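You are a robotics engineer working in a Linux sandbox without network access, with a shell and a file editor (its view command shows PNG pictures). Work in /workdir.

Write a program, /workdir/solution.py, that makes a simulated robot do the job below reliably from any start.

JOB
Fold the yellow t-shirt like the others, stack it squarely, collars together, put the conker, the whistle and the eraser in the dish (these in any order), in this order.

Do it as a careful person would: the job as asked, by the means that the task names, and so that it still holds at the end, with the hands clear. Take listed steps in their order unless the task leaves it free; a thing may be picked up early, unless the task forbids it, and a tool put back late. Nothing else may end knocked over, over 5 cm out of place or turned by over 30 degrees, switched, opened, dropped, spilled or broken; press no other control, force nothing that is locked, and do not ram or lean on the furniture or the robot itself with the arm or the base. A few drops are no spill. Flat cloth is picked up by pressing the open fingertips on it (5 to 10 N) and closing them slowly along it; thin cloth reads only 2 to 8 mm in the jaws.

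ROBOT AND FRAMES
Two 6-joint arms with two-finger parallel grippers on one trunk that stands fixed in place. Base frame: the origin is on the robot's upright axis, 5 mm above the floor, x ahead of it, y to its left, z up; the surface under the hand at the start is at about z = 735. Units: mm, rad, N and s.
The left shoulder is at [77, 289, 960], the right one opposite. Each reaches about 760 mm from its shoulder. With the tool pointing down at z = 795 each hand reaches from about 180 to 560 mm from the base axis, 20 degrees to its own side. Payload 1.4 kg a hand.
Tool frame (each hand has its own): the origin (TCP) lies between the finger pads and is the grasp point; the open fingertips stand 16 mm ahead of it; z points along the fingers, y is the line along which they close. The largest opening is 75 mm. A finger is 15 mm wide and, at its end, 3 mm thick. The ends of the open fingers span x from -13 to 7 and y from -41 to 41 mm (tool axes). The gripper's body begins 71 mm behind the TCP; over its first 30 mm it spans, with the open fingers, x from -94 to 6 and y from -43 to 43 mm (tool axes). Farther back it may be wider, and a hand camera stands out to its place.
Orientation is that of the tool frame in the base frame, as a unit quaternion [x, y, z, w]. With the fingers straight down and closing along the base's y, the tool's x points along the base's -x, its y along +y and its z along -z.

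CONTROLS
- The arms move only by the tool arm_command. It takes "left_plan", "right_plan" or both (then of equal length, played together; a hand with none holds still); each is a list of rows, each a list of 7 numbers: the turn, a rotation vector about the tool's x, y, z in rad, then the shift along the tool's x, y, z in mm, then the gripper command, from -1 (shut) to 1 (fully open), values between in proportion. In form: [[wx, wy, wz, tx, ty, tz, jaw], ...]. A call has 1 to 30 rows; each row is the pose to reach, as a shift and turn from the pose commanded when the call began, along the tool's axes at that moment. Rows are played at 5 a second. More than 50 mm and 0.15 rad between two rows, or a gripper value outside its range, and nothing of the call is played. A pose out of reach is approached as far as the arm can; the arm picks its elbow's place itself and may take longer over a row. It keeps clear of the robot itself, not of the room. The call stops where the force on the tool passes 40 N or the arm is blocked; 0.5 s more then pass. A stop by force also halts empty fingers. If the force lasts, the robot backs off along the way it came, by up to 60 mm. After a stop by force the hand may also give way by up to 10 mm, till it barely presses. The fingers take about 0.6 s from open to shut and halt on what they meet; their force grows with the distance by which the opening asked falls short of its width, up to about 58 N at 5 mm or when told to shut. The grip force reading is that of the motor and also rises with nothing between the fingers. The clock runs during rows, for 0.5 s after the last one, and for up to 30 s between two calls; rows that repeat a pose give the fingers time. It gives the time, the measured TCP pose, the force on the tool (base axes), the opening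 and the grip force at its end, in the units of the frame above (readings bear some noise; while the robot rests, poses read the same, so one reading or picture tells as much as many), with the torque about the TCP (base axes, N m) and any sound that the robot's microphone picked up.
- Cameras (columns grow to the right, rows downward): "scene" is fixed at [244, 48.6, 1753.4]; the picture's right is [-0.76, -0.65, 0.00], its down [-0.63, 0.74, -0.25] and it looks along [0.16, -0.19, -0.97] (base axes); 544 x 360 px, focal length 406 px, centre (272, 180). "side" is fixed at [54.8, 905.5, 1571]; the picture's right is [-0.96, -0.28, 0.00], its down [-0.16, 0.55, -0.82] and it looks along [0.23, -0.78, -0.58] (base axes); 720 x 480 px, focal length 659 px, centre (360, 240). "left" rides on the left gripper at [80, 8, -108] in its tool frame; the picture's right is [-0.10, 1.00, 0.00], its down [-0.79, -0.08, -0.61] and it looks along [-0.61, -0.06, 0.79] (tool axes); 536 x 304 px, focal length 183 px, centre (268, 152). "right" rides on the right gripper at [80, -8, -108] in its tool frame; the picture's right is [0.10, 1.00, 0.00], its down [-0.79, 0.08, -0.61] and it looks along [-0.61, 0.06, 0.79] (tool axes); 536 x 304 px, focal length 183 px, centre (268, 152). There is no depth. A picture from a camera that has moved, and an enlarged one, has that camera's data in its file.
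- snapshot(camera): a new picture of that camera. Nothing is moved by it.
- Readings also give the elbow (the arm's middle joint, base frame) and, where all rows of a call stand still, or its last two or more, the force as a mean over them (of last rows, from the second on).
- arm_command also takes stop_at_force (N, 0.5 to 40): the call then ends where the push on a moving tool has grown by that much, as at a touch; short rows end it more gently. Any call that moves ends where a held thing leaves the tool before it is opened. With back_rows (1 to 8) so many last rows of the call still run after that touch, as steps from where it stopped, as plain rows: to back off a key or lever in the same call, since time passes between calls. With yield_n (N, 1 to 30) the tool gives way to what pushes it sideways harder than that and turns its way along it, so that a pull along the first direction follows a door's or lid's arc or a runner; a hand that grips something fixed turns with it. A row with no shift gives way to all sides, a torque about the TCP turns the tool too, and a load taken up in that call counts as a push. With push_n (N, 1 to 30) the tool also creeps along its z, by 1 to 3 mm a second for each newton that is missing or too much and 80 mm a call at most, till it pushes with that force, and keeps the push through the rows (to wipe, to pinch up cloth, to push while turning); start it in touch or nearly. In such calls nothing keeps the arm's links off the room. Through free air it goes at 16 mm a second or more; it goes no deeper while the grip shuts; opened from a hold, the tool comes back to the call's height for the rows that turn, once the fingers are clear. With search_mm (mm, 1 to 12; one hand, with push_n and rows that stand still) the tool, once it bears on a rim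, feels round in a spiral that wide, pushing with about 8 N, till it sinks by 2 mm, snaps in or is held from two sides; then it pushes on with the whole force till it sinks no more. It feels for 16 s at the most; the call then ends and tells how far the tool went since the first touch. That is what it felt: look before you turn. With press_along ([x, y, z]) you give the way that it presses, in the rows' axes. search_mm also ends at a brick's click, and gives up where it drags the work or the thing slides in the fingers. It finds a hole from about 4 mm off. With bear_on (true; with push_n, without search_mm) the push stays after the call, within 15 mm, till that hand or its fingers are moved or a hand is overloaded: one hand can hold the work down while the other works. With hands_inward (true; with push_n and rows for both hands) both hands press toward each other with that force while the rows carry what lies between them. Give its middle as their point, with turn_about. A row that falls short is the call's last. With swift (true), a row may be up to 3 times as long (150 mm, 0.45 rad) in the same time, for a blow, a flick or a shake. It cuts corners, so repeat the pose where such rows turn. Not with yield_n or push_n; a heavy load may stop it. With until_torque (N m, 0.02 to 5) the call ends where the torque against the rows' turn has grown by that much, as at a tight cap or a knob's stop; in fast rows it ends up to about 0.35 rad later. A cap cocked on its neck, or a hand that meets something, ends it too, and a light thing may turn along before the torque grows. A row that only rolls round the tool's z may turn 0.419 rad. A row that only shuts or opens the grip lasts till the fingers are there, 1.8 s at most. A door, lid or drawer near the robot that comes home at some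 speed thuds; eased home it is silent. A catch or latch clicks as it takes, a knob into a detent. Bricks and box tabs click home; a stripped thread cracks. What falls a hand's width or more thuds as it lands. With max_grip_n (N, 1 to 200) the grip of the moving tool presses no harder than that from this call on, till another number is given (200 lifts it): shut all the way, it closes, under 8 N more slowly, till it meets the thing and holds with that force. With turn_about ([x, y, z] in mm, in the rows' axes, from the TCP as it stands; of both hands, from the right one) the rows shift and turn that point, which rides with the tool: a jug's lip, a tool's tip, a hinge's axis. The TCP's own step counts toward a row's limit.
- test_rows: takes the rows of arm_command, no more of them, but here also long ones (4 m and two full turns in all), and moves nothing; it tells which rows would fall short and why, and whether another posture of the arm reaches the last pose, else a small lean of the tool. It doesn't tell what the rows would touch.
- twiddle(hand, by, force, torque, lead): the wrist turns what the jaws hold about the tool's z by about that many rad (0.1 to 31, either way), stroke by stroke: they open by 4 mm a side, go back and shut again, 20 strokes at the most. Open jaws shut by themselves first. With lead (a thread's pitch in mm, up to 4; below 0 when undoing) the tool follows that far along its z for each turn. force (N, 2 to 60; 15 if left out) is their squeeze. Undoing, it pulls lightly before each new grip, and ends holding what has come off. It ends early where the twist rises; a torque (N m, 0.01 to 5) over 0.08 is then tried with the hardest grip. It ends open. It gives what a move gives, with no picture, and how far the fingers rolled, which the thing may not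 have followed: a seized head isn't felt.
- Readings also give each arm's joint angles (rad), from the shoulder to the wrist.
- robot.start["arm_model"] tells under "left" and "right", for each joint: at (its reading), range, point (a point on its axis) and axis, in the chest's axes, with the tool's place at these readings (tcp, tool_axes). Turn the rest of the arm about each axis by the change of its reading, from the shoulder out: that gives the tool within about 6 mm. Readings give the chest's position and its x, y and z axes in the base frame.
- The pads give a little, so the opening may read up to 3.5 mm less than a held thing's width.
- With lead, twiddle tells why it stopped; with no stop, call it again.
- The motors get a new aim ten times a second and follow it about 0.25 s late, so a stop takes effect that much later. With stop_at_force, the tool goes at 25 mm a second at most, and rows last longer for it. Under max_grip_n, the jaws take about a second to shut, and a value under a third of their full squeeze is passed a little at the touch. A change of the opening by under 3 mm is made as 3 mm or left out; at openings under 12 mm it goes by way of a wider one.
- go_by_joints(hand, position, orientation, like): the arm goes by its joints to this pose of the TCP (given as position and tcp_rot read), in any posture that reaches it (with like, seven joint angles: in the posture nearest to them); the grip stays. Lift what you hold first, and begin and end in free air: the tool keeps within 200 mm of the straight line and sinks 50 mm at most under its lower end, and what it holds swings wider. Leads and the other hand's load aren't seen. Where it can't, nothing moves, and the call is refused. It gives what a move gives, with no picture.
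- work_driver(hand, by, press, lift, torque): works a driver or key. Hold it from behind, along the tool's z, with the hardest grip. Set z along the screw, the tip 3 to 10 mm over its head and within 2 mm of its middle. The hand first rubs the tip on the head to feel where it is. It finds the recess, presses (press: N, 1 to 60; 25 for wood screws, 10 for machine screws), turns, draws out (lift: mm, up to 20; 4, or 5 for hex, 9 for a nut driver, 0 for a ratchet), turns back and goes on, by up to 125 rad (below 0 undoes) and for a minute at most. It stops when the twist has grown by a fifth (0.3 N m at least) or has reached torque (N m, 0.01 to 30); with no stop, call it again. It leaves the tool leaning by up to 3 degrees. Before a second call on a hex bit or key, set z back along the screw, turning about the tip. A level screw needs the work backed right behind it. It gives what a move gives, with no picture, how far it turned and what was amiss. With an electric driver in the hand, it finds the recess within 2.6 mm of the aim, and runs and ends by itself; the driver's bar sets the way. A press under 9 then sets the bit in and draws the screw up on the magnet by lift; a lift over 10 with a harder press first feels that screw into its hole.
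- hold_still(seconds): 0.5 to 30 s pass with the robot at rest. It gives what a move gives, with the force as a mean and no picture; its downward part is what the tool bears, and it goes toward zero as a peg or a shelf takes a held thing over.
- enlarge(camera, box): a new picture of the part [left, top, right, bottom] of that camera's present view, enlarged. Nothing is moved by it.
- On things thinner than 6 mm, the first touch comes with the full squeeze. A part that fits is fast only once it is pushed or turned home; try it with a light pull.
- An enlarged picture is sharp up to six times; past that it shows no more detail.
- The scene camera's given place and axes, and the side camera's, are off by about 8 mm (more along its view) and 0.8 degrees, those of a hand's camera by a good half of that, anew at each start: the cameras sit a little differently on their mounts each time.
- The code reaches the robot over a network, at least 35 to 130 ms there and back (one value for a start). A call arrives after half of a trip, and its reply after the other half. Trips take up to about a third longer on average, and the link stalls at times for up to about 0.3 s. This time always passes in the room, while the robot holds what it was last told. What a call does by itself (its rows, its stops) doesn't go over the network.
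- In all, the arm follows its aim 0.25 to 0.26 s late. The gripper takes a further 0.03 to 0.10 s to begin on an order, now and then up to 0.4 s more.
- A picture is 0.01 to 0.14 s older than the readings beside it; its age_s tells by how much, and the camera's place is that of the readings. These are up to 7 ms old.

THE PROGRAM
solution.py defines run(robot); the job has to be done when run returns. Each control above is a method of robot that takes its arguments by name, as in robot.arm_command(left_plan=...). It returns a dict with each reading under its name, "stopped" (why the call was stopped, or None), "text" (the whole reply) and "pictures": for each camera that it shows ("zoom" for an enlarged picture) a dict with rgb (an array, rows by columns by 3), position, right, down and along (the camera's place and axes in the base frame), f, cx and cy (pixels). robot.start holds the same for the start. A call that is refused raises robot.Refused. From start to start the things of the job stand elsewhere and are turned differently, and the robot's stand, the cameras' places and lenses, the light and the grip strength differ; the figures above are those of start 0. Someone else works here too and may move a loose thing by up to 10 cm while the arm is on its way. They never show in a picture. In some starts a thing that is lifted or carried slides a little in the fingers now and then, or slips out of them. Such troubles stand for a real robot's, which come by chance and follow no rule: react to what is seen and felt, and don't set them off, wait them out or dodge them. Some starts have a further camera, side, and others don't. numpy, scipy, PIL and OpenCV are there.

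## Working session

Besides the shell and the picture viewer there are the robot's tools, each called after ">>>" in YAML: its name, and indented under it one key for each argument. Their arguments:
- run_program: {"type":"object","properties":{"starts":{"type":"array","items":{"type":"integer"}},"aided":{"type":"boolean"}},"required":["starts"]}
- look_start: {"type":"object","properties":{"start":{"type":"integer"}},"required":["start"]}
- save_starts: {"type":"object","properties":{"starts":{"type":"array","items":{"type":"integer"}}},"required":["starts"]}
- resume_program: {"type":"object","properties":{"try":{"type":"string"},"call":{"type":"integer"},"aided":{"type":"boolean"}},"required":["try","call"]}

Start 0 reads:
clock: 0.0
left_position: [320.1, 107.7, 947.9]
left_tcp_rot: [-0.001, 1.0, 0.003, 0.009]
left_ft_force: [-0.8, -0.1, 0.2]
left_moment: [0.03, -0.04, 0.0]
left_finger_gap: 75.0
left_grasp_force: 0.0
left_joint angles: [0.571, 0.33, 0.0, 1.564, 1.236, 1.587, 0.572]
left_elbow: [149.0, 243.0, 1210.0]
right_position: [296.9, -143.6, 1007.6]
right_tcp_rot: [-0.002, 1.0, 0.001, -0.011]
right_ft_force: [-0.8, -0.1, 0.4]
right_moment: [0.01, -0.04, 0.02]
right_finger_gap: 75.0
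right_grasp_force: 0.1
right_joint angles: [0.503, 0.211, 0.0, 1.485, 1.464, 1.559, 0.497]
right_elbow: [126.0, -264.0, 1217.9]
chest position: [-0.0, -0.1, 960.0]
chest axes: [[1.0, -0.0002, 0.0], [0.0002, 1.0, 0.0], [0.0, 0.0, 1.0]]
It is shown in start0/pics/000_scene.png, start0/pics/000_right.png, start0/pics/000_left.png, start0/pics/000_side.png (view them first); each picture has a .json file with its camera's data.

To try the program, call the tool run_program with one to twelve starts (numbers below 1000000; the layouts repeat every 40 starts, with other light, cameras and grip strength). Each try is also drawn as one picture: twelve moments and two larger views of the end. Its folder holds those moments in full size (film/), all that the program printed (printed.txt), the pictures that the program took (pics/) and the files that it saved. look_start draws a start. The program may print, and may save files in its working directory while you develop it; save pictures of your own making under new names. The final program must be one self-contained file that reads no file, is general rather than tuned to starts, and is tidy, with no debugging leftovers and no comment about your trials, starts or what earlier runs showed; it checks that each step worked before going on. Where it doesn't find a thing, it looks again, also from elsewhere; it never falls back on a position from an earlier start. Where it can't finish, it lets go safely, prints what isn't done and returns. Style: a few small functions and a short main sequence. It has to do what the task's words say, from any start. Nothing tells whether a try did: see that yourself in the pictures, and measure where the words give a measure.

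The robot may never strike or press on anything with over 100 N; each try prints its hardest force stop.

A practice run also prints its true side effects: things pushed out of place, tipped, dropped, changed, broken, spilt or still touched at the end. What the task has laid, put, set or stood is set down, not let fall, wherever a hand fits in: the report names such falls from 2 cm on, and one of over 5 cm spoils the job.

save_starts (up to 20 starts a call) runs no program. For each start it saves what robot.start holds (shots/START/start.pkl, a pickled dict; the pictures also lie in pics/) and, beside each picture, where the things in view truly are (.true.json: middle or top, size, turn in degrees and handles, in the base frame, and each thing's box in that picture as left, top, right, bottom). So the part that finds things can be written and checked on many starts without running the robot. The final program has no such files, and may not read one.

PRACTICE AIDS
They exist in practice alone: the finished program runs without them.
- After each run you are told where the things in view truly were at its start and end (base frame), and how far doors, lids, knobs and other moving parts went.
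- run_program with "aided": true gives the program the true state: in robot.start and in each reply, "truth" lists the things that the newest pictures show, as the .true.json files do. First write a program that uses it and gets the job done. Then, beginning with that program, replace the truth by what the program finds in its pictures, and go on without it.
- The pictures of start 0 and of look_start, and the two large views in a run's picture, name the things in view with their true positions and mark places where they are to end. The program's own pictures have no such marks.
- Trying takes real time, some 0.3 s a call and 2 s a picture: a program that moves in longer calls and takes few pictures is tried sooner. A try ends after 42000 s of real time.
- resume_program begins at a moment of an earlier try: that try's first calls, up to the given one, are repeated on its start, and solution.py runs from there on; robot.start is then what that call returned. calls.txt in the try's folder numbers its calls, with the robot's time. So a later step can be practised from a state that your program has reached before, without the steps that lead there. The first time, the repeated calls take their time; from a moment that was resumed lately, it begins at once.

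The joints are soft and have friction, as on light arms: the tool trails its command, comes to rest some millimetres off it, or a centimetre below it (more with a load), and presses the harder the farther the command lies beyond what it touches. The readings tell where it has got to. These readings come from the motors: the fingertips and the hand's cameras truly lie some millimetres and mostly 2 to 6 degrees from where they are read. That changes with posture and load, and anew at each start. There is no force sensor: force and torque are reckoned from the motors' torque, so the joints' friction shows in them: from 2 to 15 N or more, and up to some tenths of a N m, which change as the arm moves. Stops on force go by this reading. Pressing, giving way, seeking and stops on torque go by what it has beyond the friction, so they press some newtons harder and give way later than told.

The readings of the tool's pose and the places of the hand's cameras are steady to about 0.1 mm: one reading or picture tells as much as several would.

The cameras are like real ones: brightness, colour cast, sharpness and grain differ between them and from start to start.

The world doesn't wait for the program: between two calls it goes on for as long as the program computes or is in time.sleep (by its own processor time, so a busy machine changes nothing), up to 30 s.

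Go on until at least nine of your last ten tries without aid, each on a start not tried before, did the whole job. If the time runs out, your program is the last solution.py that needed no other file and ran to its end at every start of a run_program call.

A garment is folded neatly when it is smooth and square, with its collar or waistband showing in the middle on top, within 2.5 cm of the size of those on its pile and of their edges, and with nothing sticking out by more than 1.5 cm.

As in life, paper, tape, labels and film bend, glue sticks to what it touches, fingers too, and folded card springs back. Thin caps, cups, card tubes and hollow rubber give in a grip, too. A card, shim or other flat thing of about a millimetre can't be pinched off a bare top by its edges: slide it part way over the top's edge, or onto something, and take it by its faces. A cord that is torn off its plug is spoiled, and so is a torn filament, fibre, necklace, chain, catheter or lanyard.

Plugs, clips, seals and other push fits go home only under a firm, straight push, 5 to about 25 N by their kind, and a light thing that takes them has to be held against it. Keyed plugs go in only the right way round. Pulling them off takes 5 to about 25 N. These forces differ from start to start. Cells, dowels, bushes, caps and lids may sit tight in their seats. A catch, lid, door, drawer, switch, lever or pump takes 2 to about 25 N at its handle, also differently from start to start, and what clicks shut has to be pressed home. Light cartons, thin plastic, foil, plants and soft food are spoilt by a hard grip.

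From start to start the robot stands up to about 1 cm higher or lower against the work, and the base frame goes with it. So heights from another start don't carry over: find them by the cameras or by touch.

```bash
cd /workdir; ls -laR . | head -50; cat start0/pics/*.json; nproc; free -g; python3 -c "import cv2, scipy, numpy; print(cv2.__version__, scipy.__version__, numpy.__version__)"; pip list 2>/dev/null
```

```text
.:
total 16
drwxr-xr-x  4 agent agent 4096 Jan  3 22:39 .
drwxr-xr-x 22 root  root  4096 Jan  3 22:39 ..
drwxr-xr-x  2 agent agent 4096 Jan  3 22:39 pics
drwxr-xr-x  3 agent agent 4096 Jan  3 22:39 start0

./pics:
total 8
drwxr-xr-x 2 agent agent 4096 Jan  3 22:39 .
drwxr-xr-x 4 agent agent 4096 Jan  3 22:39 ..

./start0:
total 12
drwxr-xr-x 3 agent agent 4096 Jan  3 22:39 .
drwxr-xr-x 4 agent agent 4096 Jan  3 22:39 ..
drwxr-xr-x 2 agent agent 4096 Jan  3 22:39 pics

./start0/pics:
total 1248
drwxr-xr-x 2 agent agent   4096 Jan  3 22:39 .
drwxr-xr-x 3 agent agent   4096 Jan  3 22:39 ..
-rw-r--r-- 1 agent agent    196 Jan  1  1970 000_left.json
-rw-r--r-- 1 agent agent 234638 Jan  1  1970 000_left.png
-rw-r--r-- 1 agent agent    196 Jan  1  1970 000_right.json
-rw-r--r-- 1 agent agent 224957 Jan  1  1970 000_right.png
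-rw-r--r-- 1 agent agent    195 Jan  1  1970 000_scene.json
-rw-r--r-- 1 agent agent 303590 Jan  1  1970 000_scene.png
-rw-r--r-- 1 agent agent    193 Jan  1  1970 000_side.json
-rw-r--r-- 1 agent agent 482015 Jan  1  1970 000_side.png
{"position": [236.9, 115.2, 1054.6], "right": [0.0941, 0.9955, 0.0075], "down": [0.7759, -0.078, 0.6259], "along": [0.6238, -0.0531, -0.7798], "f": 183.0, "cx": 268.0, "cy": 152.0, "age_s": 0.033}{"position": [219.2, -152.9, 1116.9], "right": [-0.1041, 0.9946, 0.0031], "down": [0.8002, 0.0818, 0.5942], "along": [0.5906, 0.0644, -0.8043], "f": 183.0, "cx": 268.0, "cy": 152.0, "age_s": 0.03}{"position": [244.0, 48.6, 1753.4], "right": [-0.761, -0.6488, 0.0], "down": [-0.6278, 0.7364, -0.2521], "along": [0.1636, -0.1919, -0.9677], "f": 406.2, "cx": 272.0, "cy": 180.0, "age_s": 0.105}{"position": [54.8, 905.5, 1571.0], "right": [-0.9587, -0.2844, 0.0], "down": [-0.1645, 0.5546, -0.8157], "along": [0.2319, -0.782, -0.5785], "f": 659.4, "cx": 360.0, "cy": 240.0, "age_s": 0.1}2
               total        used        free      shared  buff/cache   available
Mem:               3           0           3           0           0           3
Swap:              0           0           0
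4.12.0 1.16.1 2.3.5
```

View /workdir/start0/pics/000_scene.png

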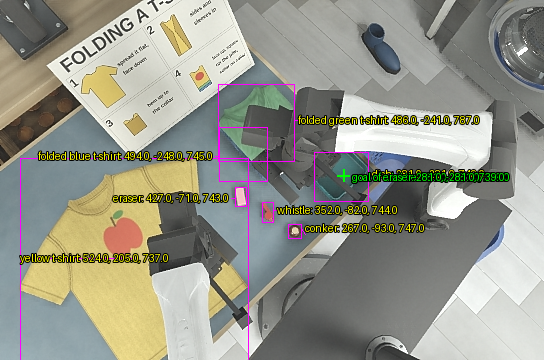

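View /workdir/start0/pics/000_side.png

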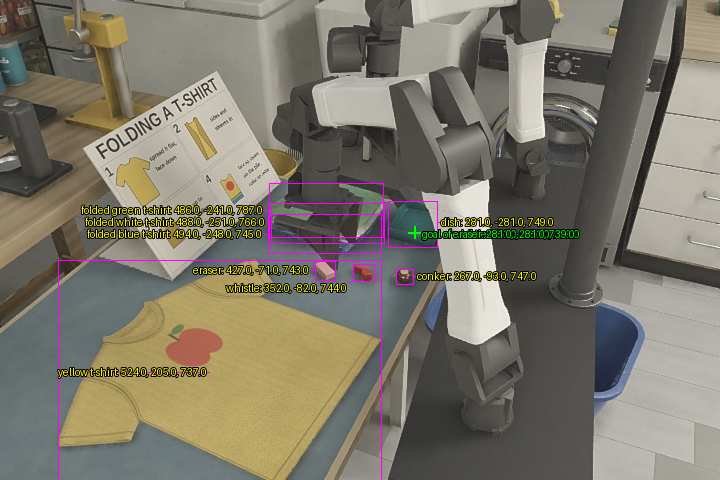

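View /workdir/start0/pics/000_left.png

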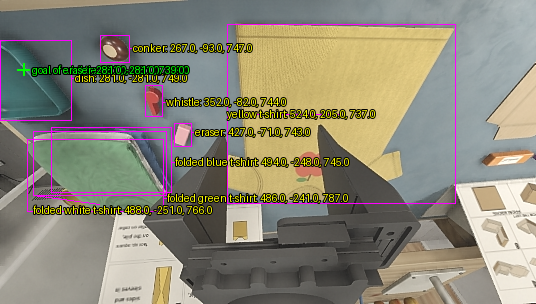

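View /workdir/start0/pics/000_right.png

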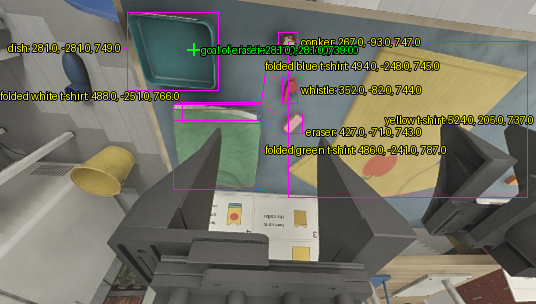

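>>> save_starts:
  starts: [0,1,2,3,4,5,6,7,8,9,10,11,12,13,14,15,16,17,18,19]

```text
shots/0: start.pkl, pics/000_scene.true.json, pics/000_right.true.json, pics/000_left.true.json, pics/000_side.true.json
shots/1: start.pkl, pics/000_scene.true.json, pics/000_right.true.json, pics/000_left.true.json, pics/000_side.true.json
shots/2: start.pkl, pics/000_scene.true.json, pics/000_right.true.json, pics/000_left.true.json, pics/000_side.true.json
shots/3: start.pkl, pics/000_scene.true.json, pics/000_right.true.json, pics/000_left.true.json, pics/000_side.true.json
shots/4: start.pkl, pics/000_scene.true.json, pics/000_right.true.json, pics/000_left.true.json, pics/000_side.true.json
shots/5: start.pkl, pics/000_scene.true.json, pics/000_right.true.json, pics/000_left.true.json, pics/000_side.true.json
shots/6: start.pkl, pics/000_scene.true.json, pics/000_right.true.json, pics/000_left.true.json, pics/000_side.true.json
shots/7: start.pkl, pics/000_scene.true.json, pics/000_right.true.json, pics/000_left.true.json, pics/000_side.true.json
shots/8: start.pkl, pics/000_scene.true.json, pics/000_right.true.json, pics/000_left.true.json, pics/000_side.true.json
shots/9: start.pkl, pics/000_scene.true.json, pics/000_right.true.json, pics/000_left.true.json, pics/000_side.true.json
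shots/10: start.pkl, pics/000_scene.true.json, pics/000_right.true.json, pics/000_left.true.json, pics/000_side.true.json
shots/11: start.pkl, pics/000_scene.true.json, pics/000_right.true.json, pics/000_left.true.json, pics/000_side.true.json
shots/12: start.pkl, pics/000_scene.true.json, pics/000_right.true.json, pics/000_left.true.json, pics/000_side.true.json
shots/13: start.pkl, pics/000_scene.true.json, pics/000_right.true.json, pics/000_left.true.json, pics/000_side.true.json
shots/14: start.pkl, pics/000_scene.true.json, pics/000_right.true.json, pics/000_left.true.json, pics/000_side.true.json
shots/15: start.pkl, pics/000_scene.true.json, pics/000_right.true.json, pics/000_left.true.json, pics/000_side.true.json
shots/16: start.pkl, pics/000_scene.true.json, pics/000_right.true.json, pics/000_left.true.json, pics/000_side.true.json
shots/17: start.pkl, pics/000_scene.true.json, pics/000_right.true.json, pics/000_left.true.json, pics/000_side.true.json
shots/18: start.pkl, pics/000_scene.true.json, pics/000_right.true.json, pics/000_left.true.json, pics/000_side.true.json
shots/19: start.pkl, pics/000_scene.true.json, pics/000_right.true.json, pics/000_left.true.json, pics/000_side.true.json
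```

```bash
cd /workdir; ls shots/0 shots/0/pics; cat shots/0/pics/000_side.true.json; echo; cat shots/0/pics/000_scene.true.json; python3 -c "
import pickle
d=pickle.load(open('shots/0/start.pkl','rb'))
for k,v in d.items():
    if k=='pictures':
        for c,p in v.items(): print(c,{a:(b.shape if a=='rgb' else b) for a,b in p.items()})
    else: print(k,repr(v))
"
```

```text
shots/0:
pics
start.pkl

shots/0/pics:
000_left.json
000_left.png
000_left.true.json
000_right.json
000_right.png
000_right.true.json
000_scene.json
000_scene.png
000_scene.true.json
000_side.json
000_side.png
000_side.true.json
{"time_s": 0.0, "things": [{"name": "yellow t-shirt", "centre": [524.0, 205.0, 737.0], "corners": [[266.0, 82.0, 737.0], [592.0, -64.0, 738.0], [681.0, 433.0, 738.0], [325.0, 410.0, 737.0]], "top_z": 743.0, "own_corners": [[325.0, 410.0, 737.0], [266.0, 82.0, 737.0], [592.0, -64.0, 738.0], [681.0, 433.0, 738.0]], "lies_open": 1.0, "neck": [723.0, 169.0, 737.0], "box": [58, 260, 381, 480]}, {"name": "conker", "centre": [267.0, -93.0, 747.0], "size": [33.0, 33.0, 24.0], "yaw": 78.0, "tilt": 0, "foot_top_z": [735.0, 759.0], "box": [396, 269, 413, 284]}, {"name": "finds dish", "top": [281.0, -281.0, 739.0], "size": [119.0, 99.0], "yaw": -96.0}, {"name": "whistle", "centre": [352.0, -82.0, 744.0], "size": [45.0, 21.0, 18.0], "yaw": 168.0, "tilt": 0, "foot_top_z": [735.0, 753.0], "box": [353, 264, 374, 281]}, {"name": "eraser", "centre": [427.0, -71.0, 743.0], "size": [45.0, 22.0, 16.0], "yaw": -39.0, "tilt": 0, "foot_top_z": [735.0, 751.0], "box": [315, 261, 335, 280]}, {"name": "dish", "centre": [281.0, -281.0, 749.0], "size": [125.0, 105.0, 28.0], "yaw": -96.0, "tilt": 0, "foot_top_z": [735.0, 763.0], "box": [388, 201, 437, 247]}, {"name": "folded green t-shirt", "centre":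 [486.0, -241.0, 787.0], "size": [189.0, 229.0, 21.0], "yaw": -100.0, "tilt": 0, "foot_top_z": [777.0, 797.0], "box": [269, 183, 383, 237]}, {"name": "folded white t-shirt", "centre": [488.0, -251.0, 766.0], "size": [189.0, 229.0, 21.0], "yaw": -99.0, "tilt": 0, "foot_top_z": [753.0, 778.0], "box": [271, 203, 384, 243]}, {"name": "folded blue t-shirt", "centre": [494.0, -248.0, 745.0], "size": [189.0, 229.0, 21.0], "yaw": -102.0, "tilt": 0, "foot_top_z": [733.0, 757.0], "box": [268, 214, 381, 253]}]}
{"time_s": 0.0, "things": [{"name": "yellow t-shirt", "centre": [524.0, 205.0, 737.0], "corners": [[266.0, 82.0, 737.0], [592.0, -64.0, 738.0], [681.0, 433.0, 738.0], [325.0, 410.0, 737.0]], "top_z": 743.0, "own_corners": [[325.0, 410.0, 737.0], [266.0, 82.0, 737.0], [592.0, -64.0, 738.0], [681.0, 433.0, 738.0]], "lies_open": 1.0, "neck": [723.0, 169.0, 737.0], "box": [20, 158, 248, 360]}, {"name": "conker", "centre": [267.0, -93.0, 747.0], "size": [33.0, 33.0, 24.0], "yaw": 78.0, "tilt": 0, "foot_top_z": [735.0, 759.0], "box": [288, 224, 301, 238]}, {"name": "finds dish", "top": [281.0, -281.0, 739.0], "size": [119.0, 99.0], "yaw": -96.0}, {"name": "whistle", "centre": [352.0, -82.0, 744.0], "size": [45.0, 21.0, 18.0], "yaw": 168.0, "tilt": 0, "foot_top_z": [735.0, 753.0], "box": [262, 202, 273, 222]}, {"name": "eraser", "centre": [427.0, -71.0, 743.0], "size": [45.0, 22.0, 16.0], "yaw": -39.0, "tilt": 0, "foot_top_z": [735.0, 751.0], "box": [235, 187, 246, 206]}, {"name": "dish", "centre": [281.0, -281.0, 749.0], "size": [125.0, 105.0, 28.0], "yaw": -96.0, "tilt": 0, "foot_top_z": [735.0, 763.0], "box": [314, 152, 368, 201]}, {"name": "folded green t-shirt", "centre": [486.0, -241.0, 787.0], "size": [189.0, 229.0, 21.0], "yaw": -100.0, "tilt": 0, "foot_top_z": [777.0, 797.0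], "box": [218, 84, 294, 161]}, {"name": "folded white t-shirt", "centre": [488.0, -251.0, 766.0], "size": [189.0, 229.0, 21.0], "yaw": -99.0, "tilt": 0, "foot_top_z": [753.0, 778.0]}, {"name": "folded blue t-shirt", "centre": [494.0, -248.0, 745.0], "size": [189.0, 229.0, 21.0], "yaw": -102.0, "tilt": 0, "foot_top_z": [733.0, 757.0], "box": [219, 127, 267, 181]}]}stopped None
text 'clock: 0.0\nleft_position: [320.1, 107.7, 947.9]\nleft_tcp_rot: [-0.001, 1.0, 0.003, 0.009]\nleft_ft_force: [-0.8, -0.1, 0.2]\nleft_moment: [0.03, -0.04, 0.0]\nleft_finger_gap: 75.0\nleft_grasp_force: 0.0\nleft_joint angles: [0.571, 0.33, 0.0, 1.564, 1.236, 1.587, 0.572]\nleft_elbow: [149.0, 243.0, 1210.0]\nright_position: [296.9, -143.6, 1007.6]\nright_tcp_rot: [-0.002, 1.0, 0.001, -0.011]\nright_ft_force: [-0.8, -0.1, 0.4]\nright_moment: [0.01, -0.04, 0.02]\nright_finger_gap: 75.0\nright_grasp_force: 0.1\nright_joint angles: [0.503, 0.211, 0.0, 1.485, 1.464, 1.559, 0.497]\nright_elbow: [126.0, -264.0, 1217.9]\nchest position: [-0.0, -0.1, 960.0]\nchest axes: [[1.0, -0.0002, 0.0], [0.0002, 1.0, 0.0], [0.0, 0.0, 1.0]]'
clock 0.0
left_position [320.1, 107.7, 947.9]
left_tcp_rot [-0.001, 1.0, 0.003, 0.009]
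left_ft_force [-0.8, -0.1, 0.2]
left_moment [0.03, -0.04, 0.0]
left_finger_gap 75.0
left_grasp_force 0.0
left_joint angles [0.571, 0.33, 0.0, 1.564, 1.236, 1.587, 0.572]
left_elbow [149.0, 243.0, 1210.0]
right_position [296.9, -143.6, 1007.6]
right_tcp_rot [-0.002, 1.0, 0.001, -0.011]
right_ft_force [-0.8, -0.1, 0.4]
right_moment [0.01, -0.04, 0.02]
right_finger_gap 75.0
right_grasp_force 0.1
right_joint angles [0.503, 0.211, 0.0, 1.485, 1.464, 1.559, 0.497]
right_elbow [126.0, -264.0, 1217.9]
chest position [-0.0, -0.1, 960.0]
chest axes [[1.0, -0.0002, 0.0], [0.0002, 1.0, 0.0], [0.0, 0.0, 1.0]]
scene {'position': array([ 244. ,   48.6, 1753.4]), 'right': array([-0.761 , -0.6488,  0.    ]), 'down': array([-0.6278,  0.7364, -0.2521]), 'along': array([ 0.1636, -0.1919, -0.9677]), 'f': 406.2, 'cx': 272.0, 'cy': 180.0, 'age_s': 0.105, 'rgb': (360, 544, 3)}
right {'position': array([ 219.2, -152.9, 1116.9]), 'right': array([-0.1041,  0.9946,  0.0031]), 'down': array([0.8002, 0.0818, 0.5942]), 'along': array([ 0.5906,  0.0644, -0.8043]), 'f': 183.0, 'cx': 268.0, 'cy': 152.0, 'age_s': 0.03, 'rgb': (304, 536, 3)}
left {'position': array([ 236.9,  115.2, 1054.6]), 'right': array([0.0941, 0.9955, 0.0075]), 'down': array([ 0.7759, -0.078 ,  0.6259]), 'along': array([ 0.6238, -0.0531, -0.7798]), 'f': 183.0, 'cx': 268.0, 'cy': 152.0, 'age_s': 0.033, 'rgb': (304, 536, 3)}
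side {'position': array([  54.8,  905.5, 1571. ]), 'right': array([-0.9587, -0.2844,  0.    ]), 'down': array([-0.1645,  0.5546, -0.8157]), 'along': array([ 0.2319, -0.782 , -0.5785]), 'f': 659.4, 'cx': 360.0, 'cy': 240.0, 'age_s': 0.1, 'rgb': (480, 720, 3)}
arm_model {'left': {'at': [0.57072, 0.32934, 0.0, 1.56382, 1.23587, 1.58616, 0.57317], 'range': [[-2.58309, 3.01942], [-1.53589, 2.05949], [0.0, 0.0], [0.03491, 3.05433], [-1.53589, 1.53589], [0.03491, 3.10669], [-2.05949, 2.05949]], 'point': [[60.0, 300.0, -40.9], [76.8, 289.2, 0.0], [76.8, 289.2, 0.0], [148.7, 243.0, 249.8], [360.2, 107.3, 229.1], [394.3, 85.4, 155.6], [361.7, 107.0, 119.8]], 'axis': [[0.0, 0.0, -1.0], [0.5402, 0.8416, 0.0], [0.0, 0.0, 0.0], [0.5402, 0.8416, 0.0], [0.5402, 0.8416, 0.0], [0.8415, -0.5401, 0.0124], [-0.0187, -0.0062, 0.9998]], 'slides': [False, False, False, False, False, False, False], 'tcp': [320.1, 107.7, -12.0], 'tool_axes': [[-0.9998, -0.0026, -0.0187], [-0.0027, 1.0, 0.0062], [0.0187, 0.0062, -0.9998]]}, 'right': {'at': [0.50283, 0.21188, 0.0, 1.48528, 1.46363, 1.55928, 0.49672], 'range': [[-2.58309, 3.01942], [-1.53589, 2.05949], [0.0, 0.0], [0.03491, 3.05433], [-1.53589, 1.53589], [0.03491, 3.10669], [-2.05949, 2.05949]], 'point': [[60.0, -300.0, -40.9], [77.5, -290.3, 0.0], [77.5, -290.3, 0.0], [126.2, -263.6, 258.1], [345.7, -142.8, 286.7], [379.1, -124.5, 212.0], [343.7, -143.5, 177.5]], 'axis': [[0.0, 0.0, 1.0], [-0.4819, 0.8762, 0.0], [0.0, 0.0, 0.0], [-0.4819, 0.8762, 0.0], [-0.4819, 0.8762, 0.0], [-0.8761, -0.4818, 0.0191], [-0.0223, 0.0009, -0.9998]], 'slides': [False, False, False, False, False, False, False], 'tcp': [296.8, -143.6, 47.5], 'tool_axes': [[-0.9997, -0.0061, 0.0223], [-0.0061, 1.0, 0.001], [-0.0223, 0.0009, -0.9998]]}}
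```

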